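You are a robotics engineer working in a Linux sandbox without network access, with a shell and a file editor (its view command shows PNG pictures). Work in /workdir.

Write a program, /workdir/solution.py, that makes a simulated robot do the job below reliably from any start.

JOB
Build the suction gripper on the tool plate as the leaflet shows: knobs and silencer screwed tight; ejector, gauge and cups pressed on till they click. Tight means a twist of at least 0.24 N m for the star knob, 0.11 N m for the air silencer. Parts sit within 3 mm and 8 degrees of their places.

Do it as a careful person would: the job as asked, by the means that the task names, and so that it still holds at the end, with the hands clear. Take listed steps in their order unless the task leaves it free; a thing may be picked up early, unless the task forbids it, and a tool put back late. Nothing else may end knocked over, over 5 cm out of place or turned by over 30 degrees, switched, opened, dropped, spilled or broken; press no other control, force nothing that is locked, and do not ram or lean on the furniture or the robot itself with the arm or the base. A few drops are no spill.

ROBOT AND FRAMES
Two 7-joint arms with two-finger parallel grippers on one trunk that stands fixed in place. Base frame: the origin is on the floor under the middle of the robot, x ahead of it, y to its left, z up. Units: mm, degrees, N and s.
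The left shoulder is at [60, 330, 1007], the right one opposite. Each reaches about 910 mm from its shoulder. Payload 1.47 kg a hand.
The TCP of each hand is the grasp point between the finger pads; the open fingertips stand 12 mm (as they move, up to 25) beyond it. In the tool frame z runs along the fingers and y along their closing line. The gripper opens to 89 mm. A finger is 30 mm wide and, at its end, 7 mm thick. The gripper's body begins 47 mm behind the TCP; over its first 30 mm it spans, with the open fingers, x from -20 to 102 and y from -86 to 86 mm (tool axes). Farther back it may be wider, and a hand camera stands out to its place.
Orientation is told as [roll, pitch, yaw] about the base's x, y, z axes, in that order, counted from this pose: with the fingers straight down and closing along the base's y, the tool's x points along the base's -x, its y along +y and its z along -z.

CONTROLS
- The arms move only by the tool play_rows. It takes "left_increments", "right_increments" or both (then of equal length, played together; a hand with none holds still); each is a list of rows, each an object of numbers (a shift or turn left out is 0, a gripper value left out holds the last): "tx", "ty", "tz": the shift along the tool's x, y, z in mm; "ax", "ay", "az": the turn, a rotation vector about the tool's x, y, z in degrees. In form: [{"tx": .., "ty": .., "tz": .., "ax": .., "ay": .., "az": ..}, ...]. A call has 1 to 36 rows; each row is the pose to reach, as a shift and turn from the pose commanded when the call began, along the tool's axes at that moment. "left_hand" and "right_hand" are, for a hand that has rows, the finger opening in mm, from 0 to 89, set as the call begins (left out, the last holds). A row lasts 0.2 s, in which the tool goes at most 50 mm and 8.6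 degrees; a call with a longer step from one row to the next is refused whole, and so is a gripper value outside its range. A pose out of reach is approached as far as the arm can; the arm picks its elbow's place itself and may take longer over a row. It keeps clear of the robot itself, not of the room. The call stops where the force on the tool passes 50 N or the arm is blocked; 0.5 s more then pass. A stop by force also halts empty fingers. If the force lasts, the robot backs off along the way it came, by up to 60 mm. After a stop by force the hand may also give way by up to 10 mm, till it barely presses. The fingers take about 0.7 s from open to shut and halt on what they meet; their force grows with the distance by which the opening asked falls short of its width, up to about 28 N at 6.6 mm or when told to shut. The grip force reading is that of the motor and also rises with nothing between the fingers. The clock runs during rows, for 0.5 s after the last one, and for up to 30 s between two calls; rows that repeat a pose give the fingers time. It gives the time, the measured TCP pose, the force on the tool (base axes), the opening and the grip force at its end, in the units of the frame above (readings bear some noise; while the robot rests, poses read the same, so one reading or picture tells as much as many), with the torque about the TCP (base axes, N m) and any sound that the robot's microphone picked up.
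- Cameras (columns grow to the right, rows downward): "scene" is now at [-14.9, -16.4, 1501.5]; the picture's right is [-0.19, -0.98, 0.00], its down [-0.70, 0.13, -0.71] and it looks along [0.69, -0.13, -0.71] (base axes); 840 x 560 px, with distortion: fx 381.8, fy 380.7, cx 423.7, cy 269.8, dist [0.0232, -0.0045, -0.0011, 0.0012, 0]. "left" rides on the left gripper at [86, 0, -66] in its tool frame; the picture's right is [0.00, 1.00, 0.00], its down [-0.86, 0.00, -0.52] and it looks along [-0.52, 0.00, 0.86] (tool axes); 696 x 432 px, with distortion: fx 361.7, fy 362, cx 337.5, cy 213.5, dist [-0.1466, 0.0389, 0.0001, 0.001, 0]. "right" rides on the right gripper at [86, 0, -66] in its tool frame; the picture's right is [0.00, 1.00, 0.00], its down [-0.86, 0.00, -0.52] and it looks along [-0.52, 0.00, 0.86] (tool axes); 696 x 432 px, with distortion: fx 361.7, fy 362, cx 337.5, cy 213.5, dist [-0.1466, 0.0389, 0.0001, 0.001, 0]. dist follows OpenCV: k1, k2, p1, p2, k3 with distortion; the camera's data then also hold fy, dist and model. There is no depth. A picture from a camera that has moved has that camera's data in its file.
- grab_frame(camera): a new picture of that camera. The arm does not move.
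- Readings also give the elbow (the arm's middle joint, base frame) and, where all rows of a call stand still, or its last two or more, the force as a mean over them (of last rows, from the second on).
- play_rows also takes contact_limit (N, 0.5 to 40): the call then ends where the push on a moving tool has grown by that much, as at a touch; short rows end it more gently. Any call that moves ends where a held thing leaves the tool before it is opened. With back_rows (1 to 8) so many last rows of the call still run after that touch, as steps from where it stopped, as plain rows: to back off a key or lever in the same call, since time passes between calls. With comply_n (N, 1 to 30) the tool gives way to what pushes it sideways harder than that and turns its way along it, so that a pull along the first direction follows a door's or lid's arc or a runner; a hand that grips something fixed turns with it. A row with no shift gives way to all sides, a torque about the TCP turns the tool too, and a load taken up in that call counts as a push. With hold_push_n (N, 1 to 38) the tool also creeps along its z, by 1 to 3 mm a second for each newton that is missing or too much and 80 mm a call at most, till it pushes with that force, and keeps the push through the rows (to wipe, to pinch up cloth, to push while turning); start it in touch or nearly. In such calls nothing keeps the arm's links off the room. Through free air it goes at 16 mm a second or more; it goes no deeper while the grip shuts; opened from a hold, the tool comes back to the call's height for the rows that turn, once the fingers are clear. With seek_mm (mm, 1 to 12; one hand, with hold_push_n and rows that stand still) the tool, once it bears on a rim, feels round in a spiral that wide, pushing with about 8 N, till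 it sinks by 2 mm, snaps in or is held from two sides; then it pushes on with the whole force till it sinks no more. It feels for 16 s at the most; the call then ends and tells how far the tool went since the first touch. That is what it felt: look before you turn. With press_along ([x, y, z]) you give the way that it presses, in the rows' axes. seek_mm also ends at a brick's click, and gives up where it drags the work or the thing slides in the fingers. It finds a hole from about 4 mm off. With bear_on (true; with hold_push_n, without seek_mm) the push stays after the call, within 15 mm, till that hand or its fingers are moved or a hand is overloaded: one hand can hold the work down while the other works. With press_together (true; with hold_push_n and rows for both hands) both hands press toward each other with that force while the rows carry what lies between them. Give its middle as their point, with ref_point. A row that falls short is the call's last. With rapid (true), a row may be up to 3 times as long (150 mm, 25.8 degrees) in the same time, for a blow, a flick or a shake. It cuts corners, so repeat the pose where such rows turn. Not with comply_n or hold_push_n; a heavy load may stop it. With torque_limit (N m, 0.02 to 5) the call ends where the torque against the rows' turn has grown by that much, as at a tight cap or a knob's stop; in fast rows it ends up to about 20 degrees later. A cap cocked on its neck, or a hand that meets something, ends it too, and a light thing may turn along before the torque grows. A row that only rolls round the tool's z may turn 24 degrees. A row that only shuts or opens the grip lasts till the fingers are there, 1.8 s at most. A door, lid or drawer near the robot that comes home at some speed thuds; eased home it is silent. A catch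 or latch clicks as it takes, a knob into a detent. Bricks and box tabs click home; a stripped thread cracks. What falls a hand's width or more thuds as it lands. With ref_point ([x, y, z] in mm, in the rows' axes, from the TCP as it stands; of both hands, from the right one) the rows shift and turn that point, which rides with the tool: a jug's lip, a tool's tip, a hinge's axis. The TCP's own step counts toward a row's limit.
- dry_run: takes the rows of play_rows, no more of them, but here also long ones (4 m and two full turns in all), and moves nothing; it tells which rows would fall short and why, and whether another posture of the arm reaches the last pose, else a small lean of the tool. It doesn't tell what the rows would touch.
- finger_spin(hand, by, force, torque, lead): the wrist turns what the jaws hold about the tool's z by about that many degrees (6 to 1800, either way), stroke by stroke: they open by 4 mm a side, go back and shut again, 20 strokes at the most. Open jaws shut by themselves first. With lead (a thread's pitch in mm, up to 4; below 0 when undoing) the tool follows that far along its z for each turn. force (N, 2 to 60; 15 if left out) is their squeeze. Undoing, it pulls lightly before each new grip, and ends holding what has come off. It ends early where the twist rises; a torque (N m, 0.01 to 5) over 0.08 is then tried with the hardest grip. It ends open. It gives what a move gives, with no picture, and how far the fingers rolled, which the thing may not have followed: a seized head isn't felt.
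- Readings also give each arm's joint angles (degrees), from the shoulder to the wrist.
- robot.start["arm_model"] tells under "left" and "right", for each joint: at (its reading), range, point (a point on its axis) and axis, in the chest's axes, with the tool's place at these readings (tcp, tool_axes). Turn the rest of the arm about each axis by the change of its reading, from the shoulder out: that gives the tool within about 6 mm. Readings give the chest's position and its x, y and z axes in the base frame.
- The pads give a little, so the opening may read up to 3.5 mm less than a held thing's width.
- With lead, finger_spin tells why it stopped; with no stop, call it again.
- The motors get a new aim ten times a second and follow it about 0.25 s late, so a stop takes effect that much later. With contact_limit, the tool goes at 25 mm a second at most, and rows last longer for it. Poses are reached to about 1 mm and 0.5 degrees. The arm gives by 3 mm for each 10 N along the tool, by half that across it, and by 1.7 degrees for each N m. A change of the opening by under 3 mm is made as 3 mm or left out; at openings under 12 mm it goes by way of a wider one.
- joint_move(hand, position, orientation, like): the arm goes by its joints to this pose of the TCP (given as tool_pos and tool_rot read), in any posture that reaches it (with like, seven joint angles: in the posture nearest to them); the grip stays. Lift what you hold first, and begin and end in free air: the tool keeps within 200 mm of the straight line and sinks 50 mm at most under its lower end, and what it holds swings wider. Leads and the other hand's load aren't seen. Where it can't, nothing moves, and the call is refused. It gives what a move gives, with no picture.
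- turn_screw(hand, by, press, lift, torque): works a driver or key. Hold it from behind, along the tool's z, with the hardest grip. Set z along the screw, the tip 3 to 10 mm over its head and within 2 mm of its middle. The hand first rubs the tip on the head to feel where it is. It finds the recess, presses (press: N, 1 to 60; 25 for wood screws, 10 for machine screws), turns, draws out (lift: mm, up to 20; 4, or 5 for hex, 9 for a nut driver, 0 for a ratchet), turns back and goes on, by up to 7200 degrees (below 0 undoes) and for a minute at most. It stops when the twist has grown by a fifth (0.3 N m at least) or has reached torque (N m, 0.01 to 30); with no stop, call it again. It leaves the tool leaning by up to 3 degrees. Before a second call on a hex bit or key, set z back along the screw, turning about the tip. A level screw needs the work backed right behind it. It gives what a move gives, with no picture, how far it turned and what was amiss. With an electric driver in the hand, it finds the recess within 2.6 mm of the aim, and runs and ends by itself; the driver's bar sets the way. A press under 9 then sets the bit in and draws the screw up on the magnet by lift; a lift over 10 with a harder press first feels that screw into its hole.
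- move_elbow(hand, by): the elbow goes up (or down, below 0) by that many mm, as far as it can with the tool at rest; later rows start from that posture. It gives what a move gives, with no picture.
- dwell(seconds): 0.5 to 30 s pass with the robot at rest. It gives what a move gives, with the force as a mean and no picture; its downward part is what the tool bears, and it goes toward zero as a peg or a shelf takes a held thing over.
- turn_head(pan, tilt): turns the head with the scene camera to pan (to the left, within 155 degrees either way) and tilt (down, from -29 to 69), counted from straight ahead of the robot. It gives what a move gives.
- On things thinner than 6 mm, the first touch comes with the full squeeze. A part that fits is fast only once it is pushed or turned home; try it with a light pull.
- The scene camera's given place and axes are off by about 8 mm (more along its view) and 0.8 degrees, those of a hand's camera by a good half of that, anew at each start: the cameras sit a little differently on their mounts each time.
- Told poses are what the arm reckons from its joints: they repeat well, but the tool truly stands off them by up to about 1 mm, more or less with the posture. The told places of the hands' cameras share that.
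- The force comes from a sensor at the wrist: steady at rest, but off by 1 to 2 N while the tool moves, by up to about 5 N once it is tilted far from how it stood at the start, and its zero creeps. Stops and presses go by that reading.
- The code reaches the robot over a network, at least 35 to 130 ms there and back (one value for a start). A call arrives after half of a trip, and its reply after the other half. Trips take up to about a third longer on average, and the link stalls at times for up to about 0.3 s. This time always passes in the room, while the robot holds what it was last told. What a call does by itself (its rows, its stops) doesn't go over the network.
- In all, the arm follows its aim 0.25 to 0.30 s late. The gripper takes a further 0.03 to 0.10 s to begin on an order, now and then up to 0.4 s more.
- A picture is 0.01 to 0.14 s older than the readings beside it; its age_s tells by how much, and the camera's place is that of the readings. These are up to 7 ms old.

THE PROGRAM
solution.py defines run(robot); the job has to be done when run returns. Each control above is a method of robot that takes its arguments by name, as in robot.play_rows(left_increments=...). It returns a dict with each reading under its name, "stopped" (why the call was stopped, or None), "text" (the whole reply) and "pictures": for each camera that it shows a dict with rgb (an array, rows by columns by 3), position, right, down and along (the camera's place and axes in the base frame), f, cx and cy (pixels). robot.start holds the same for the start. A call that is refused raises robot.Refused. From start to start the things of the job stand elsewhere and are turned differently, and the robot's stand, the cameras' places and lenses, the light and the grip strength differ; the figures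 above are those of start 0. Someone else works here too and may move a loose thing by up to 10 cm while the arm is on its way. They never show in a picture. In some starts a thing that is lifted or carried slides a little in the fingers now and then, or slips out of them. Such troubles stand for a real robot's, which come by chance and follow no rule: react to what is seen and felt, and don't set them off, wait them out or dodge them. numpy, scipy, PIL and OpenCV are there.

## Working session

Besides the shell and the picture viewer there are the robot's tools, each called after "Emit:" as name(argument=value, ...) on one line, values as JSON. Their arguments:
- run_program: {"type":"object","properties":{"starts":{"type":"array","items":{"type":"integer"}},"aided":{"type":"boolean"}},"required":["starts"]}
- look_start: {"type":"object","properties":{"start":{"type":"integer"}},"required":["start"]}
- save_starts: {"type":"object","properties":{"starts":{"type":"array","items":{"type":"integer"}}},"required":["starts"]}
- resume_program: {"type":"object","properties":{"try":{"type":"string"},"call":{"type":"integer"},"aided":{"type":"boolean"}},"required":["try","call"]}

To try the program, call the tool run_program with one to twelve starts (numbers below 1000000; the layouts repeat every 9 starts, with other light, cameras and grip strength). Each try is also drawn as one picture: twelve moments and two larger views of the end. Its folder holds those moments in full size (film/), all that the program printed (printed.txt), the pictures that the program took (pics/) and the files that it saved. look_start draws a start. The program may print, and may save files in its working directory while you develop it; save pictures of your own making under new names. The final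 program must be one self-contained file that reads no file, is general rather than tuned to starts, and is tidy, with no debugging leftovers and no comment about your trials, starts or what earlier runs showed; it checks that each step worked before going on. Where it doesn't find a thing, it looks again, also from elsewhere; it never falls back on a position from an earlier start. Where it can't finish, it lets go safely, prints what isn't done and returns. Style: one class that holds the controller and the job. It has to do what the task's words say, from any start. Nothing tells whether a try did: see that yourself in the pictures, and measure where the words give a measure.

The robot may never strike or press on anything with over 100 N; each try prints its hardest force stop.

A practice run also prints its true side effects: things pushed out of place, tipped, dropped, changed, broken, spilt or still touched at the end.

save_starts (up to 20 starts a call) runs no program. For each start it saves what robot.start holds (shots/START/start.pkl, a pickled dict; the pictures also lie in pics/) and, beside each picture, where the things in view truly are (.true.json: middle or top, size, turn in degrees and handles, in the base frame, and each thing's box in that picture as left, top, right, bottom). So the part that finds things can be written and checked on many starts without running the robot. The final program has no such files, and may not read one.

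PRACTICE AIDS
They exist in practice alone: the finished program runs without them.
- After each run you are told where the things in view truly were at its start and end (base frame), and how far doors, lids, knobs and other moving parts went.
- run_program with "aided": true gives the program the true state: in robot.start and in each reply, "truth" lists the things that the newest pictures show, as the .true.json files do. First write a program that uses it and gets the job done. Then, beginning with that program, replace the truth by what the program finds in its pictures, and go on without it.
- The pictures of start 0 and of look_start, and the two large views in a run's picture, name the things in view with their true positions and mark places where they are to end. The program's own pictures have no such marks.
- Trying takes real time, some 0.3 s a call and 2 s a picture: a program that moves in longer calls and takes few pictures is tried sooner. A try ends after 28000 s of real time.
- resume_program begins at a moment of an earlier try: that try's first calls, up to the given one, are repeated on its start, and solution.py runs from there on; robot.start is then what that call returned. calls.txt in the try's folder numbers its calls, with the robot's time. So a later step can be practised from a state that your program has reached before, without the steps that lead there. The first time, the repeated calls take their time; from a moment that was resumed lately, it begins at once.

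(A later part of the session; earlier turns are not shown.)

```bash
cd /workdir; ls; ls src src_v1 dev; wc -l src/*.py; cat src/a_head.py
```

```text
dev
pics
runs
shots
solution.py
src
src_v0
src_v1
start0
dev:
ba.py
ba1.py
ba2.py
base.py
cal.pkl
col.py
e1.py
e2.py
e3.py
e4.py
full.py
geo.py
m2.py
mk.sh
mont.py
off.py
res.sh
resume.py
t1.py
t2.py
t3.py
t4.py
t5.py
t6.py
t7.py
t8.py
t9.py
v.py
x1.py
x2.py
x3.py
x4.py
x5.py
x6.py
x7.py
x8.py
x_common.py
x_log.py

src:
a_head.py
b_motion.py
c_vision.py
d_plan.py
e_job.py

src_v1:
a_head.py
b_motion.py
c_vision.py
d_plan.py
e_job.py
  285 src/a_head.py
  165 src/b_motion.py
  302 src/c_vision.py
  251 src/d_plan.py
  341 src/e_job.py
 1344 total
"""Builds the suction gripper on the tool plate, step by step as its leaflet shows.

Both hands work leaning outward with their cameras on top: that gives the reach for the far
side of the plate, and the cameras then look almost straight down.  Things are found by colour
and measured by fitting the edges of a small solid model to the picture.
Units are mm, degrees, N and N m.  A pose is a pair (position, rotation matrix).
"""
import re
from types import SimpleNamespace

import cv2
import numpy as np
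from scipy.ndimage import gaussian_filter, gaussian_filter1d, map_coordinates
from scipy.spatial import ConvexHull
from scipy.spatial.transform import Rotation

UP = np.array([0.0, 0.0, 1.0])


def turn(vector):
    return Rotation.from_rotvec(vector, degrees=True).as_matrix()


def turn_between(first, second):
    """Rotation vector that takes one orientation to another, in base axes."""
    return Rotation.from_matrix(second @ first.T).as_rotvec(degrees=True)


def lean(heading, tilt):
    """Tool orientation with the fingers tilted from straight down toward a heading."""
    return turn(heading * UP) @ turn([0, -tilt, 0]) @ np.diag([1.0, -1.0, -1.0])


def upright(position, yaw=0.0):
    return np.array(position, float), turn(yaw * UP)


def chain(first, second):
    return first[0] + first[1] @ second[0], first[1] @ second[1]


def inverse(pose):
    return -pose[1].T @ pose[0], pose[1].T


def shifted(pose, shift):
    return pose[0] + shift, pose[1]


def placed(pose, points):
    return np.asarray(points, float) @ pose[1].T + pose[0]


def about(pose, point, angle):
    """A pose turned about the vertical through a point."""
    rotation = turn(angle * UP)
    return point + rotation @ (pose[0] - point), rotation @ pose[1]


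def at_height(pose, height):
    return np.r_[pose[0][:2], height], pose[1]


def apart(first, second):
    """The level distance between two poses."""
    return float(np.linalg.norm(first[0][:2] - second[0][:2]))


def bearing(vector):
    return float(np.degrees(np.arctan2(vector[1], vector[0])))


def yaw_of(pose):
    return bearing(pose[1][:, 0])


def heading_of(tool):
    return bearing(tool[1][:, 1]) + 90


def tilt_of(pose):
    return float(np.degrees(np.arccos(np.clip(pose[1][2, 2], -1, 1))))


def standing(pose):
    return tilt_of(pose) < 15


def wrap(angle, period=360.0):
    return (angle + period / 2) % period - period / 2


def box(xs, ys, zs):
    return np.array([(x, y, z) for x in xs for y in ys for z in zs], float)


def rings(*profile, x=0.0, y=0.0):
    """Points on level circles, each given as (radius, height)."""
    angle = np.radians(np.arange(0, 360, 7.5))
    return np.vstack([np.c_[x + r * np.cos(angle), y + r * np.sin(angle), np.full(48, float(z))]
                      for r, z in profile])


def lobe(index):
    """One of the seven lobes of the star knob."""
    angle = np.linspace(-1, 1, 9) * np.pi / 7
    radius = 16.7 + 1.55 * np.cos(7 * angle)
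    angle = angle + index * 2 * np.pi / 7
    rim = np.vstack([np.c_[radius * np.cos(angle), radius * np.sin(angle)], [[0, 0]]])
    return np.vstack([np.c_[rim, np.full(10, z)] for z in (8.5, 21.5)])


def skeleton(pieces):
    """Points about 3 mm apart along all edges of some convex pieces."""
    points = []
    for piece in pieces:
        corners = piece[ConvexHull(piece, qhull_options="QJ").simplices]
        for first, second in zip(corners.reshape(-1, 3), np.roll(corners, 1, axis=1).reshape(-1, 3)):
            points.append(np.linspace(first, second, 2 + int(np.linalg.norm(second - first) / 3)))
    points = np.vstack(points)
    return points[np.unique(np.floor(points / 4), axis=0, return_index=True)[1]]


def fingertip(gap):
    """How far the fingertips stand beyond the TCP; they swing on 55 mm links."""
    return 24.3 - 55 + np.sqrt(55 ** 2 - (gap / 2 - 9) ** 2)


# The parts' dimensions, from the middle of their undersides.
PLATE_HEIGHT, FRAME_HEIGHT = 45.0, 7.0
STUD_X, STUD_TOP, PIN_Y, PIN_TOP = 70.0, 26.0, 45.0, 12.0
ARM_TOP, ROD_X, NUT_TOP, ROD_TOP = 16.0, 97.0, 21.0, 75.0
EJECTOR_TOP, GAUGE_X, SILENCER_X = 26.0, -29.0, 25.0

# A model lists convex pieces: (points, paint, role).  The outline of a "body" or a "floor" shows
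# where no other body covers it, a "mark" is a patch on a top face and a "sole" one on an underside,
# and a "screen" hides them all.
MODELS = {
    "plate": [(box((-86.8, 86.8), (-65, 65), (0,)), "light", "floor"),
              (box((-17.4, 17.4), (-48.3, 48.3), (0, FRAME_HEIGHT)), "dark", "body"),
              (box((-14, 14), (-63.1, -51), (0,)), "red", "floor")]
    + [(rings((4, 0), (4, top), x=x, y=y), None, "screen") for x in (-STUD_X, STUD_X)
       for y, top in ((-PIN_Y, PIN_TOP), (0, STUD_TOP), (PIN_Y, PIN_TOP))],
    "ejector": [(box((-44, 44), (-13.5, 13.5), (0.5, EJECTOR_TOP - 0.3)), "vivid", "body"),
                (box((37, 45), (-14, 14), (8, EJECTOR_TOP)), "red", "body"),
                (box((37, 45), (-14, 14), (EJECTOR_TOP,)), "red", "mark"),
                (rings((4, 26), (4, 38), x=GAUGE_X), None, "screen"),
                (rings((5, 26), (5, 34), x=SILENCER_X), None, "screen")],
    "arm": [(box((-115, 115), (-15, 15), (0, ARM_TOP)), "yellow", "body")]
    + [(rings((r, ARM_TOP), x=x), "dark", "mark") for x, r in ((-PIN_Y, 4.2), (0, 4.5), (PIN_Y, 4.2))]
    + [(rings(*profile, x=x), None, "screen") for x in (-ROD_X, ROD_X)
       for profile in (((9, ARM_TOP), (9, NUT_TOP)), ((4, NUT_TOP), (4, ROD_TOP)))],
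    "knob": [(lobe(index), "dark", "body") for index in range(7)]
    + [(rings((8.7, 0), (8.7, 8)), "dark", "body"), (rings((4.2, 22)), "pit", "mark")],
    "silencer": [(rings((11.8, 39)), "light", "mark"), (rings((12.3, 0), (12.3, 38.5)), None, "body")],
    "gauge": [(rings((16.8, 26)), "light", "mark"), (rings((17.7, 10), (17.7, 25.5)), None, "body"),
              (rings((9.5, 0), (9.5, 10)), None, "body")],
    "bush": [(rings((9.5, 0), (9.5, 16)), "yellow", "body"), (rings((5.1, 16)), "pit", "mark")],
    "spring": [(rings((8.3, 1.5), (8.3, 24.5)), "green", "body")],
    "cup": [(rings((24, 39.5), (22, 29), (21, 20)), "dark", "body"),
            (rings((11, 0), (11, 15)), None, "body")],
}

# How the parts look when they have fallen over.
FALLEN_MODELS = {
    "ejector": MODELS["ejector"][:2] + [(points, "yellow", "body") for points, _, _ in MODELS["ejector"][3:]],
    "arm": MODELS["arm"][:1] + [(points, "odd", "body") for points, _, _ in MODELS["arm"][4:]],
    "knob": MODELS["knob"] + [(rings((4.6, 0)), "pit", "sole")],
    "silencer": [(rings((12, 0), (12, 10)), "yellow", "body"), (rings((12, 10), (12, 39)), "odd", "body"),
                 (rings((12, 0)), "yellow", "sole"), (rings((5.5, 0)), "pit", "sole")],
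    "gauge": [(rings((9.5, 0), (9.5, 10)), "yellow", "body"), (rings((17.5, 10), (17.5, 25.5)), "odd", "body"),
              (rings((9.5, 0)), "yellow", "sole"), (rings((16.8, 26)), "light", "mark")],
    "bush": MODELS["bush"],
    "spring": MODELS["spring"],
    "cup": [(rings(*profile), "dark", "body") for profile in (((24, 39.5), (16, 33)), ((16, 33), (22, 28), (16, 23)),
                                                              ((16, 23), (21, 19), (15, 14.5)))]
    + [(rings((11, 0), (11, 14.5)), None, "body"), (rings((11, 0)), "bright", "sole")],
}

SOLIDS = {name: [points for points, _, role in model if role in ("body", "screen")] for name, model in MODELS.items()}
SOLIDS["plate"] += [box((-87, 87), (-65, 65), (-12, 0)), rings((62, -PLATE_HEIGHT), (62, -12))]
SKELETONS = {name: skeleton(pieces) for name, pieces in SOLIDS.items()}

# For each kind of part: its colour and the area of that patch seen from above; its width between
# the pads, its height, the height of the fingers' lowest corner on it and the hand's tilts to choose
# from; and the height of its underside over the plate where it lands on a rim,
# where it first stops when it has found its way, and where it is home.
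PARTS = {row[0]: SimpleNamespace(**dict(zip(
    ("name", "paint", "area", "width", "height", "low", "tilts", "rim", "entry", "seat"), row)),
    round=row[0] not in ("ejector", "arm")) for row in (
    ("ejector", "blue", 2100, 28, 26, 9.5, (40,), FRAME_HEIGHT, 2.0, 0.0),
    ("arm", "yellow", 6400, 30, 16, 2.5, (25,), STUD_TOP, 0.0, 0.0),
    ("knob", "dark", 880, 35, 22, 4.0, (35, 40), STUD_TOP, 23.7, ARM_TOP),
    ("silencer", "light", 420, 24.5, 40, 12.0, (35, 45, 55), 34.0, 31.0, EJECTOR_TOP),
    ("gauge", "light", 800, 35, 26, 6.0, (35, 45, 55), 38.0, 35.4, EJECTOR_TOP),
    ("bush", "yellow", 280, 19, 16, 2.0, (40, 35, 45, 25), ROD_TOP, NUT_TOP, NUT_TOP),
    ("spring", "green", 220, 17, 26, 4.0, (40, 35, 45, 25), ROD_TOP, 37.0, 37.0),
    ("cup", "dark", 1810, 45, 40, 14.0, (40, 35, 45, 25), ROD_TOP, 73.3, 63.0))}

# For each kind of part when it has fallen: the colour to look for, the rolls about its x at which
# it comes to rest, and the stems by which it is turned upright (their x, span in z and thickness).
FALLS = {row[0]: SimpleNamespace(**dict(zip(("paint", "rolls", "stems", "span", "width"), row[1:]))) for row in (
    ("ejector", "blue", (90, -90), (GAUGE_X,), (27, 38), 8),
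    ("arm", "yellow", (90, -90), (-ROD_X, ROD_X), (28, 58), 8),
    ("knob", "dark", (46, 90, 180), (0,), (9, 21), 35),
    ("silencer", "yellow", (90, 180), (0,), (5, 35), 24.5),
    ("gauge", "yellow", (50, 90, 180), (0,), (11, 25), 35),
    ("bush", "yellow", (90,), (0,), (1, 15), 19),
    ("spring", "green", (90,), (0,), (2, 24), 17),
    ("cup", "dark", (62, 87, 180), (0,), (18, 40), 45))}

# For each thread: the strokes that it takes, the twist that ends a quick stroke, and the step
# and the twist with which it is then made tight.
THREADS = {"knob": SimpleNamespace(strokes=28, snug=0.2, step=6.0, firm=0.34),
           "silencer": SimpleNamespace(strokes=13, snug=0.15, step=3.0, firm=0.2)}
STROKE = 3 * 180 / 7    # leaves the star knob's lobes square to the fingers for the next stroke

# The leaflet's steps: each part with its pose on the plate.
STEPS = [(name, upright([x, y, PARTS[name].seat], yaw)) for name, x, y, yaw in (
    [("ejector", 0, 0, -90)]
    + [(name, x, 0, -90) for name in ("arm", "knob") for x in (STUD_X, -STUD_X)]
    + [("silencer", 0, -SILENCER_X, 0), ("gauge", 0, -GAUGE_X, -135)]
    + [(name, x, y, 0) for name in ("bush", "spring", "cup") for x in (STUD_X, -STUD_X) for y in (ROD_X, -ROD_X)])]

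# Offsets at which a part is tried when it lands on a rim.
SEARCH = [np.zeros(3)] + [turn(360 * k / count * UP) @ [radius, 0, 0]
                          for radius, count in ((1.6, 5), (3.0, 9)) for k in range(count)]

# Where the bench is looked over from: ahead, outward and up from the plate, inward heading and tilt.
NEAR_LOOKOUTS = [(ahead, 280, 200, 0, 33) for ahead in (50, -60, -170)]
FAR_LOOKOUTS = ([(ahead, outward, 200, 0, 33) for ahead, outward in ((-40, 60), (80, 180), (-170, 90), (-170, 450),
                                                                     (20, 450))]
                + [(-20, 200, 90, 70, 55), (-200, 40, 90, 0, 55), (60, 190, 110, 45, 55)])
SQUASH = {"cup": 10.0}    # how far a soft part gives in the grip

# How well a pixel matches a paint, from a picture in which the bench is (1, 1, 1),
# and the score above which it belongs to a patch of that paint.
PAINTS = {
    "light": (lambda r, g, b, grey: grey - 1 + (r + b) / 2 - g, 0.16),
    "dark": (lambda r, g, b, grey: 1 - grey, 0.42),
    "pit": (lambda r, g, b, grey: -0.6 * np.log(grey + 0.05), None),
    "bright": (lambda r, g, b, grey: grey, None),
    "odd": (lambda r, g, b, grey: np.abs(grey - 1) + np.abs(r - g) + np.abs(b - g), None),
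    "yellow": (lambda r, g, b, grey: (np.minimum(r, 1.25 * g) - b) / (grey + 0.3), 0.22),
    "green": (lambda r, g, b, grey: (g - r) / (grey + 0.3), 0.17),
    "blue": (lambda r, g, b, grey: (b - r) / (grey + 0.3), 0.3),
    "red": (lambda r, g, b, grey: (r - g) / (grey + 0.3), 0.3),
    "vivid": (lambda r, g, b, grey: np.abs(b - r) / (grey + 0.3), None),
}

SHOULDER = {"left": np.array([60.0, 330.0, 1007.0]), "right": np.array([60.0, -330.0, 1007.0])}
WRIST_BACK, WRIST_OFFSET, WRIST_REACH = 247.0, 76.0, 620.0
PLAY, ROOM = 9.0, 10.0    # the fingers' extra opening round a part; the clearance worth having
MARGIN = 12.0             # how far the hand and its load keep from things on their way
SIDE = {"left": 1, "right": -1}
NOMINAL_MOUNT = (np.array([86.0, 0.0, -66.0]), turn(90 * UP) @ turn([-31.12, 0, 0]))
ROW_KEYS = ("tx", "ty", "tz", "ax", "ay", "az")


def middle_of(name, pose):
    return placed(pose, [0, 0, PARTS[name].height / 2])


def bottom_of(name, pose):
    """The height of a part's lowest point."""
    return pose[0][2] if standing(pose) else min(placed(pose, points)[:, 2].min() for points in SOLIDS[name])


def resting(name, rotation, anchor, point, level):
    """The pose of a part that rests on a level with its own point anchor over a point."""
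    pose = np.r_[point[:2] - (rotation @ anchor)[:2], 0], rotation
    return shifted(pose, (level - bottom_of(name, pose)) * UP)


def cloud(things):
    """Points on some things, given as (name, pose)."""
    return np.vstack([placed(pose, SKELETONS[name]) for name, pose in things])


def hand_boxes(gap):
    """One finger and the hand's body, as boxes (lowest corner, highest corner) in the tool frame."""
    tip = fingertip(gap)
    return np.array([((-wide, gap / 2, tip - back), (wide, gap / 2 + thick, tip - front))
                     for wide, thick, front, back in ((15, 7, 0, 18), (15, 12, 18, 38), (17, 22, 38, 48), (18, 34, 48, 72))]
                    + [((-20, -gap / 2 - 42, -77), (102, gap / 2 + 42, -47)), ((-45, -60, -260), (105, 60, -77))])
```

```bash
cd /workdir; cat src/b_motion.py src/c_vision.py
```

```text
class Trouble(Exception):
    """A step did not work out."""


class GripperBuilder:
    """Controls both arms and does the job."""

    def __init__(self, robot):
        self.robot = robot
        self.state = robot.start
        self.aim = {hand: self.tool(hand) for hand in SIDE}
        self.mount = {hand: NOMINAL_MOUNT for hand in SIDE}
        self.plates = {}     # the plate's pose as each hand's camera measures it
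        self.hand = "left"   # the hand at work
        self.load = None     # the part that it holds
        self.loose = []      # the parts seen on the bench
        self.fitted = []     # (name, pose on the plate) of the parts put on
        self.tumbled = set()    # the kinds of part of which one may have fallen over
        self.clicked = False

    @property
    def plate(self):
        return self.plates[self.hand]

    @property
    def bench(self):
        return self.plate[0][2] - PLATE_HEIGHT

    def assembly(self, steps=None):
        """The plate and the parts put on so far, or in some steps, as (name, pose in the base frame)."""
        return [("plate", self.plate)] + [(name, chain(self.plate, pose)) for name, pose in steps or self.fitted]

    def stock(self, but=None):
        """The loose parts, save one, as (name, pose)."""
        return [(thing.name, thing.pose) for thing in self.loose if thing is not but]

    # ---------------------------------------------------------------- moving

    def tool(self, hand=None):
        hand = hand or self.hand
        angles = Rotation.from_euler("xyz", self.state[hand + "_tool_rot"], degrees=True)
        return np.array(self.state[hand + "_tool_pos"], float), angles.as_matrix() @ np.diag([-1.0, 1.0, -1.0])

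    def gap(self, hand=None):
        return float(self.state[(hand or self.hand) + "_finger_gap"])

    def force(self):
        return np.array(self.state[self.hand + "_ft_force"], float)

    def twist(self, point):
        """The torque on the tool about the vertical through a point."""
        return self.state[self.hand + "_wrist_torque"][2] + np.cross(self.tool()[0] - point, self.force())[2] / 1000

    @property
    def here(self):
        return self.aim[self.hand]

    @staticmethod
    def line(start, end, step=35.0, swing=7.0):
        """Poses from start to end, no more than step mm and swing degrees apart."""
        shift, rotation = end[0] - start[0], turn_between(start[1], end[1])
        count = int(np.ceil(max(np.linalg.norm(shift) / step, np.linalg.norm(rotation) / swing, 1)))
        return [(start[0] + shift * k / count, turn(rotation * k / count) @ start[1]) for k in range(1, count + 1)]

    def play(self, paths, gap=None, **options):
        """Plays a list of tool poses for each hand in paths; returns why it stopped, or None."""
        count = max(len(path) for path in paths.values())
        paths = {hand: path + path[-1:] * (count - len(path)) for hand, path in paths.items()}
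        for first in range(0, count, 36):
            order = dict(options)
            for hand, path in paths.items():
                steps = [chain(inverse(self.aim[hand]), pose) for pose in path[first:first + 36]]
                order[hand + "_increments"] = [
                    dict(zip(ROW_KEYS, np.r_[shift, turn_between(np.eye(3), rotation)].tolist()))
                    for shift, rotation in steps]
                if gap is not None:
                    order[hand + "_hand"] = float(gap)
            self.state = self.robot.play_rows(**order)
            self.clicked = self.clicked or bool(re.search("heard:.*(snap|click)", self.state["text"]))
            stopped = self.state["stopped"]
            for hand, path in paths.items():
                start, end, tool = self.aim[hand], path[first:first + 36][-1], self.tool(hand)
                way = end[0] - start[0]
                if stopped and "row's line" in stopped and np.allclose(start[1], end[1], atol=1e-3):
                    self.aim[hand] = shifted(start, way * (way @ (tool[0] - start[0])) / max(way @ way, 1e-9))
                else:
                    self.aim[hand] = tool if stopped else end
            if stopped and "left the tool" in stopped:
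                self.load = None
                raise Trouble("a part slipped out of the fingers")
            if stopped:
                return stopped
        return None

    def go(self, *poses, gap=None, step=35.0, rest=1):
        """Goes through poses in straight lines, staying rest rows at each; nothing should stop it."""
        path = [self.here]
        for pose in poses:
            path += self.line(path[-1], pose, step) + [pose] * rest
        stopped = self.play({self.hand: path[1:]}, gap)
        if stopped:
            raise Trouble("a move was " + stopped.split(";")[0])

    def feel(self, shift, limit=4.0, step=3.0):
        """Moves straight by a shift, or until it touches something; tells whether it did."""
        return bool(self.play({self.hand: self.line(self.here, shifted(self.here, shift), step)},
                              contact_limit=limit))

    def set_gap(self, gap):
        self.play({self.hand: [self.here] * 2}, gap)

    def settle(self, pose):
        """Goes to a pose in free air and works off what error is left."""
        self.go(pose, step=15)
        if np.linalg.norm(self.tool()[0] - pose[0]) > 2.5:
            self.aim[self.hand] = self.tool()
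            self.go(pose)
        for _ in range(3):
            error, twist = pose[0] - self.tool()[0], turn_between(self.tool()[1], pose[1])
            if np.linalg.norm(error) < 0.35 and np.linalg.norm(twist) < 0.35:
                break
            if np.linalg.norm(error) > 4:
                raise Trouble("a pose is out of reach")
            self.go((self.here[0] + 0.8 * error, turn(0.8 * twist) @ self.here[1]))

    def travel(self, *poses, gap=None):
        """Goes by way of some poses to the last one, rising as far as the things on the way ask for."""
        step = 20.0 if self.load else 35.0
        route = [at_height(self.here, 0)]
        for pose in poses:
            route += self.line(route[-1], at_height(pose, 0), step)
        points = cloud(self.assembly() + self.stock())
        heights = np.array([self.headroom(stop, max(self.gap(), gap or 0), points) for stop in route])
        heights[0], heights[-1] = max(heights[0], self.here[0][2]), max(heights[-1], poses[-1][0][2])
        rows = np.arange(len(route))
        heights = (heights - step * np.abs(rows - rows[:, None])).max(axis=1)
        heights = np.minimum(np.maximum.accumulate(heights), np.maximum.accumulate(heights[::-1])[::-1])
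        route = [at_height(stop, height) for stop, height in zip(route, heights)]
        self.go(route[0], *route, route[-1], poses[-1], poses[-1], gap=gap, step=1.5 * step, rest=0)

    def take_posture(self):
        """Rolls both hands so that their cameras are on top, each the way that its wrist allows."""
        paths = {}
        for hand, side in SIDE.items():
            wrist = self.state[hand + "_joint angles"][6]
            half = lean(90 * side * np.sign(wrist), 0)
            middle = (np.array([480.0, 330.0 * side, 1030.0]), half)
            paths[hand] = self.line(self.aim[hand], middle) + self.line(middle, self.rest_pose(hand))
        self.play(paths, 89)

    @staticmethod
    def rest_pose(hand):
        return np.array([560.0, 350.0 * SIDE[hand], 1010.0]), lean(0, 31)

    def park(self):
        if np.linalg.norm(self.here[0] - self.rest_pose(self.hand)[0]) > 5:
            self.travel(self.rest_pose(self.hand))

    def use(self, hand):
        """Puts a hand to work, with the other one out of its way."""
        if hand != self.hand:
            self.park()
            self.hand = hand

    # ---------------------------------------------------------------- seeing

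    def look(self):
        """Takes a picture with the working hand's camera."""
        shot = self.robot.grab_frame(camera=self.hand)["pictures"][self.hand]
        return self.make_view(self.hand, shot, self.tool(), self.gap())

    @staticmethod
    def make_view(hand, shot, tool, gap):
        image = shot["rgb"].astype(np.float32)
        pixels = image[::4, ::4].reshape(-1, 3)
        grey = pixels.mean(axis=1)
        plain = (grey > 0.6 * np.percentile(grey, 70)) & (np.ptp(pixels, axis=1) < 0.35 * grey)
        image /= np.median(pixels[plain] if plain.sum() > 100 else pixels, axis=0) + 1e-3
        small = cv2.resize(image, None, fx=0.125, fy=0.125, interpolation=cv2.INTER_AREA)
        grey, level = small.mean(axis=2), 1.0
        for low, high in ((0.6, 1.35), (0.75, 1.12)):
            plain = ((np.ptp(small, axis=2) < 0.08 * grey) & (grey > low * level) & (grey < high * level)) * 1.0
            level = (gaussian_filter(grey * plain, 6) + 0.01) / (gaussian_filter(plain, 6) + 0.01)
        image /= cv2.resize(level, image.shape[1::-1])[..., None]
        matrix = np.array([[shot["f"], 0, shot["cx"]], [0, shot.get("fy", shot["f"]), shot["cy"]], [0, 0, 1.0]])
        return SimpleNamespace(hand=hand, image=image, matrix=matrix, tool=tool, gap=gap, scores={},
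                               lens=np.array(shot.get("dist", [0] * 5), float))

    @staticmethod
    def score(view, paint):
        if paint not in view.scores:
            view.scores[paint] = PAINTS[paint][0](*np.moveaxis(view.image, 2, 0), view.image.mean(axis=2))
        return view.scores[paint]

    def camera(self, view):
        return chain(view.tool, self.mount[view.hand])

    @staticmethod
    def flatten(camera, points):
        """Where points appear to an ideal pinhole camera."""
        local = (points - camera[0]) @ camera[1]
        return local[:, :2] / np.maximum(local[:, 2:], 5.0)

    @staticmethod
    def pixels(view, flat):
        k1, k2, p1, p2, k3 = view.lens
        x, y = flat.T
        r2 = x * x + y * y
        gain = 1 + np.minimum(r2, 2.5) * (k1 + np.minimum(r2, 2.5) * (k2 + r2 * k3))
        bent = np.c_[x * gain + 2 * p1 * x * y + p2 * (r2 + 2 * x * x),
                     y * gain + p1 * (r2 + 2 * y * y) + 2 * p2 * x * y]
        return bent * np.diag(view.matrix)[:2] + view.matrix[:2, 2]

    def in_frame(self, view, point):
        flat = self.flatten(self.camera(view), point[None])
        return np.linalg.norm(flat) < 1.3 and np.all(np.abs(self.pixels(view, flat) / view.image.shape[1::-1] - 0.5) < 0.47)

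    def on_level(self, view, pixels, height):
        """Where the rays through some pixels meet a level plane."""
        flat = cv2.undistortPointsIter(np.array(pixels, float).reshape(-1, 1, 2), view.matrix, view.lens,
                                       None, None, (cv2.TERM_CRITERIA_COUNT, 20, 0)).reshape(-1, 2)
        origin, axes = self.camera(view)
        rays = np.c_[flat, np.ones(len(flat))] @ axes.T
        return origin + rays * ((height - origin[2]) / np.minimum(rays[:, 2], -0.05))[:, None]

    def cover(self, view, pieces, margin):
        """A mask of the pixels that convex pieces (in the base frame) cover."""
        mask = np.zeros(view.image.shape[:2], np.uint8)
        for piece in pieces:
            hull = cv2.convexHull(self.flatten(self.camera(view), piece).astype(np.float32))[:, 0]
            steps = np.linspace(0, 1, 6, endpoint=False)[:, None]
            rim = (hull[:, None] + steps * (np.roll(hull, -1, axis=0) - hull)[:, None]).reshape(-1, 2)
            cv2.fillPoly(mask, [np.clip(self.pixels(view, rim), -5000, 5000).round().astype(np.int32)], 1)
        return cv2.dilate(mask, np.ones((2 * margin + 1,) * 2, np.uint8)) > 0

    def blind(self, view, others=(), level=0.0):
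        """The pixels hidden by the fingers and by what stands over a level of other things, given as (name, pose)."""
        fingers = [placed(view.tool, box(*bounds.T) * (1, side, 1))
                   for bounds in hand_boxes(view.gap)[:4] for side in (1, -1)]
        pieces = [placed(pose, points) for name, pose in others for points in SOLIDS[name]]
        return self.cover(view, fingers + [piece for piece in pieces if piece[:, 2].max() > level + 3], 2)

    def outline(self, view, model, pose):
        """Samples on a model's edges: model points, their pixels, outward normals and paints."""
        camera = self.camera(view)
        flats = [self.flatten(camera, placed(pose, points)) for points, _, _ in model]
        orders = [cv2.convexHull(flat.astype(np.float32), returnPoints=False)[:, 0] for flat in flats]
        hulls = [flat[order] for flat, order in zip(flats, orders)]
        sides = [np.roll(hull, -1, axis=0) - hull for hull in hulls]
        lengths = [np.linalg.norm(side, axis=1) + 1e-12 for side in sides]
        outward = [side[:, ::-1] * (1, -1) / length[:, None] for side, length in zip(sides, lengths)]
        focal = view.matrix[0, 0]
        samples = []
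        for index, (points, paint, role) in enumerate(model):
            sight = camera[0] - placed(pose, points[0])
            facing = sight @ pose[1][:, 2] / np.linalg.norm(sight) * {"mark": 1, "sole": -1}.get(role, 0)
            if paint is None or role in ("mark", "sole") and facing < 0.3:
                continue
            ends = np.cumsum(lengths[index])
            count = int(np.clip(ends[-1] * focal / 3, 12, 240))
            along = (np.arange(count) + 0.5) / count * ends[-1]
            edge = np.searchsorted(ends, along)
            share = (1 - (ends[edge] - along) / lengths[index][edge])[:, None]
            first, second = points[orders[index]][edge], points[np.roll(orders[index], -1)][edge]
            spots = first + share * (second - first)
            flat = self.flatten(camera, placed(pose, spots))
            shown = np.ones(count, bool)
            for other, (_, _, other_role) in enumerate(model):
                if other != index and (other_role == "screen" or other_role == "body" and not facing):
                    outside = ((flat[:, None] - hulls[other]) * outward[other]).sum(axis=2).max(axis=1)
                    shown &= outside * focal > (2.0 if other_role == "screen" else 0.3)
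            at = self.pixels(view, flat)
            normal = outward[index][edge]
            tangent = self.pixels(view, flat + 1e-3 * normal[:, ::-1] * (-1, 1)) - at
            normal = tangent[:, ::-1] * (1, -1) / np.linalg.norm(tangent, axis=1)[:, None]
            samples.append((spots[shown], at[shown], normal[shown], paint))
        return samples

    def edges(self, view, model, pose, blind, reach):
        """Finds the picture's edge within reach pixels of each visible sample of a model."""
        height, width = blind.shape

        def visible(at):
            column, row = at.round().astype(int).T
            inside = (column > 3) & (column < width - 4) & (row > 3) & (row < height - 4)
            return inside & ~blind[np.clip(row, 0, height - 1), np.clip(column, 0, width - 1)]

        steps = np.arange(-reach - 1, reach + 1.01, 0.5)
        found, total = [np.zeros((0, 7))], 0
        for spots, at, normal, paint in self.outline(view, model, pose):
            keep = visible(at) & (np.linalg.norm(spots[:, :2], axis=1) < 130)
            spots, at, normal = spots[keep], at[keep], normal[keep]
            total += len(at)
            if not len(at):
                continue
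            line = at[:, None] + steps[:, None] * normal[:, None]
            across = (normal[:, ::-1] * (-1, 1))[:, None]
            profile = np.mean([map_coordinates(self.score(view, paint), np.moveaxis(line + k * across, 2, 0)[::-1],
                                               order=1, mode="nearest") for k in (-1, 0, 1)], axis=0)
            fall = gaussian_filter1d(profile[:, :-2] - profile[:, 2:], 1.0, axis=1)
            peak = 1 + np.argmax(fall[:, 1:-1] * (1 - 0.3 * (steps[2:-2] / reach) ** 2), axis=1)
            before, top, after = (fall[np.arange(len(at)), peak + k] for k in (-1, 0, 1))
            offset = steps[peak + 1] + np.clip(0.25 * (before - after) / np.minimum(before - 2 * top + after, -1e-9),
                                               -0.5, 0.5)
            edge = at + offset[:, None] * normal
            good = (top > 0.03) & (np.abs(offset) < reach) & visible(edge)
            found.append(np.c_[spots, edge, normal][good])
        return np.vstack(found), total

    def misfit(self, view, camera, pose, found):
        at = self.pixels(view, self.flatten(camera, placed(pose, found[:, :3])))
        return ((at - found[:, 3:5]) * found[:, 5:]).sum(axis=1)

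    @staticmethod
    def solve(residual, start, slack, scale):
        """Robust Gauss-Newton fit; slack holds the prior deviation of each unknown (0: fixed)."""
        free = np.flatnonzero(slack)
        values = np.array(start, float)
        for _ in range(4):
            errors = residual(values)
            slopes = np.array([(residual(values + 0.01 * np.eye(len(values))[k]) - errors) / 0.01 for k in free]).T
            weights = 1 / (1 + (errors / scale) ** 2) ** 2
            prior = np.asarray(slack, float)[free] ** -2
            normal = slopes.T @ (weights[:, None] * slopes) + np.diag(prior)
            values[free] -= np.linalg.solve(normal, slopes.T @ (weights * errors) + prior * values[free])
        return values

    def fit(self, view, model, guess, slack, blind, reach=8):
        """Fits a model's pose to a picture; slack is (x, y, z, roll, pitch, yaw) in level axes along its x.

        The result holds the pose, the share of its visible outline that lies on an edge in the
        picture (support), a finer measure of the same (closeness) and the number of visible samples.
        """
        camera, axes = self.camera(view), turn(yaw_of(guess) * UP)

        def moved(values):
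            return guess[0] + axes @ values[:3], turn(axes @ values[3:]) @ guess[1]

        values = np.zeros(6)
        for span in [span for span in (24, 16, 12, 8, 5, 3) if span <= reach] + [2.5]:
            found, total = self.edges(view, model, moved(values), blind, span)
            if len(found) < 8:
                return SimpleNamespace(pose=guess, support=0.0, seen=total, found=found, closeness=0.0)
            values = self.solve(lambda v: self.misfit(view, camera, moved(v), found), values, slack, span / 2)
        errors = np.abs(self.misfit(view, camera, moved(values), found))
        return SimpleNamespace(pose=moved(values), support=np.sum(errors < 1.2) / total, seen=total, found=found,
                               closeness=np.exp(-errors ** 2).sum() / total)

    def patches(self, view, paint, blind):
        """Contours of the patches of one paint, each with a flag for being partly hidden."""
        blind = blind.copy()
        blind[:2], blind[-2:], blind[:, :2], blind[:, -2:] = True, True, True, True
        score = cv2.GaussianBlur(self.score(view, paint), (0, 0), 1.0)
        mask = ((score > PAINTS[paint][1]) & ~blind).astype(np.uint8)
        near = cv2.dilate(blind.astype(np.uint8), np.ones((3, 3), np.uint8))
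        contours = cv2.findContours(mask, cv2.RETR_LIST, cv2.CHAIN_APPROX_NONE)[0]
        return [(contour[:, 0], bool(near[contour[:, 0, 1], contour[:, 0, 0]].any()))
                for contour in contours if cv2.contourArea(contour, oriented=True) < -40]

    @staticmethod
    def rectangle(points):
        """Middle, length, width and bearing of the smallest rectangle round level points."""
        middle, (first, second), angle = cv2.minAreaRect(points[:, :2].astype(np.float32))
        return np.array(middle), max(first, second), min(first, second), angle + (90 if second > first else 0)

    def paint_at(self, view, paint, points):
        at = self.pixels(view, self.flatten(self.camera(view), np.atleast_2d(points)))
        return map_coordinates(self.score(view, paint), at.T[::-1], order=1, mode="constant")

    def spot_plate(self, view):
        """The tool plate in a picture, by its black frame and red mark; None if it isn't there."""
        origin = self.camera(view)[0]
        blind, best = self.blind(view), None
        for contour, cut in self.patches(view, "dark", blind):
            middle, length, width, angle = self.rectangle(self.on_level(view, contour, origin[2] - 100))
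            if cut or not 2.2 < length / max(width, 1e-3) < 3.2 or not 15 < length < 130:
                continue
            top = origin + (np.r_[middle, origin[2] - 100] - origin) * 97.5 / length
            for yaw in (angle - 90, angle + 90):
                guess = upright(top - UP * FRAME_HEIGHT / 2, yaw)
                if self.paint_at(view, "red", placed(guess, [0, -57, 0]))[0] > 0.2:
                    fit = self.fit(view, MODELS["plate"], guess, (10, 10, 10, 0.5, 0.5, 5), blind)
                    if fit.support > (best.support if best else 0.55):
                        best = fit
        return best

    def fit_loose(self, view, name, guess, blind):
        """Fits a part that rests somewhere."""
        plumb = abs(guess[1][2, 2]) > 0.95
        guesses = [guess]
        if name == "knob" and plumb:
            if name in self.tumbled:
                guesses.append(chain(guess, (PARTS[name].height * UP, turn([180, 0, 0]))))
            guesses = [chain(each, upright([0, 0, 0], yaw)) for each in guesses for yaw in (0, 13, 26, 39)]
        if name == "arm":
            guesses = [chain(guess, upright([along, 0, 0])) for along in (0, -4, 4, -8, 8, -13, 13)]
        slack = (8, 8, 0.3, 0, 0, 0 if plumb and PARTS[name].round and name != "knob" else 10)
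        fits = [self.fit(view, (MODELS if standing(each) else FALLEN_MODELS)[name], each, slack, blind)
                for each in guesses]
        best = max(fits, key=lambda fit: fit.closeness)
        if name == "gauge" and standing(guess):
            best.pose = self.read_needle(view, best.pose)
        return best

    def guesses(self, view, contour, name, level, fallen):
        """The poses in which a standing, or a fallen, part of one kind might make a patch in a picture."""
        part = PARTS[name]
        paint, model = (FALLS[name].paint, FALLEN_MODELS[name]) if fallen else (part.paint, MODELS[name])
        anchor = next((points for points, shade, _ in model if shade == paint), model[0][0]).mean(axis=0)
        anchor = anchor * UP if fallen else part.height * (1 if paint == "light" else 0.75) * UP
        for roll in FALLS[name].rolls if fallen else (0,):
            height = placed(resting(name, turn([roll, 0, 0]), anchor, anchor, level), anchor)[2]
            rim = self.on_level(view, contour, height)
            middle, length, _, angle = self.rectangle(rim)
            share = cv2.contourArea(rim[:, :2].astype(np.float32)) / part.area
            if (0.15 if fallen else 0.5) < share < 3.2 and (name != "arm" or length > 150):
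                yaws = (angle, angle + 180) if not part.round else range(0, 360, 30) if roll % 180 else (0,)
                for yaw in yaws[:1] if name == "arm" else yaws:
                    pose = resting(name, turn(yaw * UP) @ turn([roll, 0, 0]), anchor, middle, level)
                    yield chain(pose, upright([3.5 * (name == "ejector"), 0, 0]))

    def spot(self, view, names, level, known):
        """The parts of some kinds that rest on a level and aren't known yet, as (name, pose)."""
        found = []
        for paint in PAINTS:
            kinds = [(name, False) for name in names if PARTS[name].paint == paint]
            kinds += [(name, True) for name in names if FALLS[name].paint == paint and name in self.tumbled]
            blind = self.blind(view, known + found, level) if kinds else None
            for contour, _ in self.patches(view, paint, blind) if kinds else ():
                best, kind = SimpleNamespace(support=0.0, closeness=0.0), None
                for name, fallen in kinds:
                    for guess in self.guesses(view, contour, name, level, fallen) if best.support < 0.9 else ():
                        if self.within_reach(guess[0]):
                            fit = self.fit_loose(view, name, guess, blind)
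                            if fit.seen >= 20 and fit.closeness > best.closeness:
                                best, kind = fit, name
                if kind and best.support > (0.7 if standing(best.pose) else 0.6):
                    found.append((kind, best.pose))
        return found

    def read_needle(self, view, pose):
        """The gauge's pose, turned so that its x runs along the red needle."""
        def redness(yaw):
            return self.paint_at(view, "red", placed(upright(pose[0], yaw), box(range(5, 14), (0,), (26,)))).sum()

        return upright(pose[0], max(range(-180, 180, 2), key=redness))

    def calibrate(self, sightings):
        """Finds the camera's true mount and the plate's pose from several views of the plate."""
        start = upright(np.mean([fit.pose[0] for _, fit in sightings], axis=0), yaw_of(sightings[0][1].pose))

        def unpack(values):
            return (chain(start, upright(values[:3], values[3])),
                    chain(NOMINAL_MOUNT, (values[4:7], turn(values[7:]))))

        def residual(values):
            plate, mount = unpack(values)
            return np.concatenate([self.misfit(view, chain(view.tool, mount), plate, fit.found)
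                                   for view, fit in sightings])

        values = np.zeros(10)
        for scale in (30, 5, 1):
            values = self.solve(residual, values, (30, 30, 30, 5, 3, 3, 4, 0.2, 0.2, 0.2), scale)
        self.plates[self.hand], self.mount[self.hand] = unpack(values)
        return float(np.median(np.abs(residual(values))))
```

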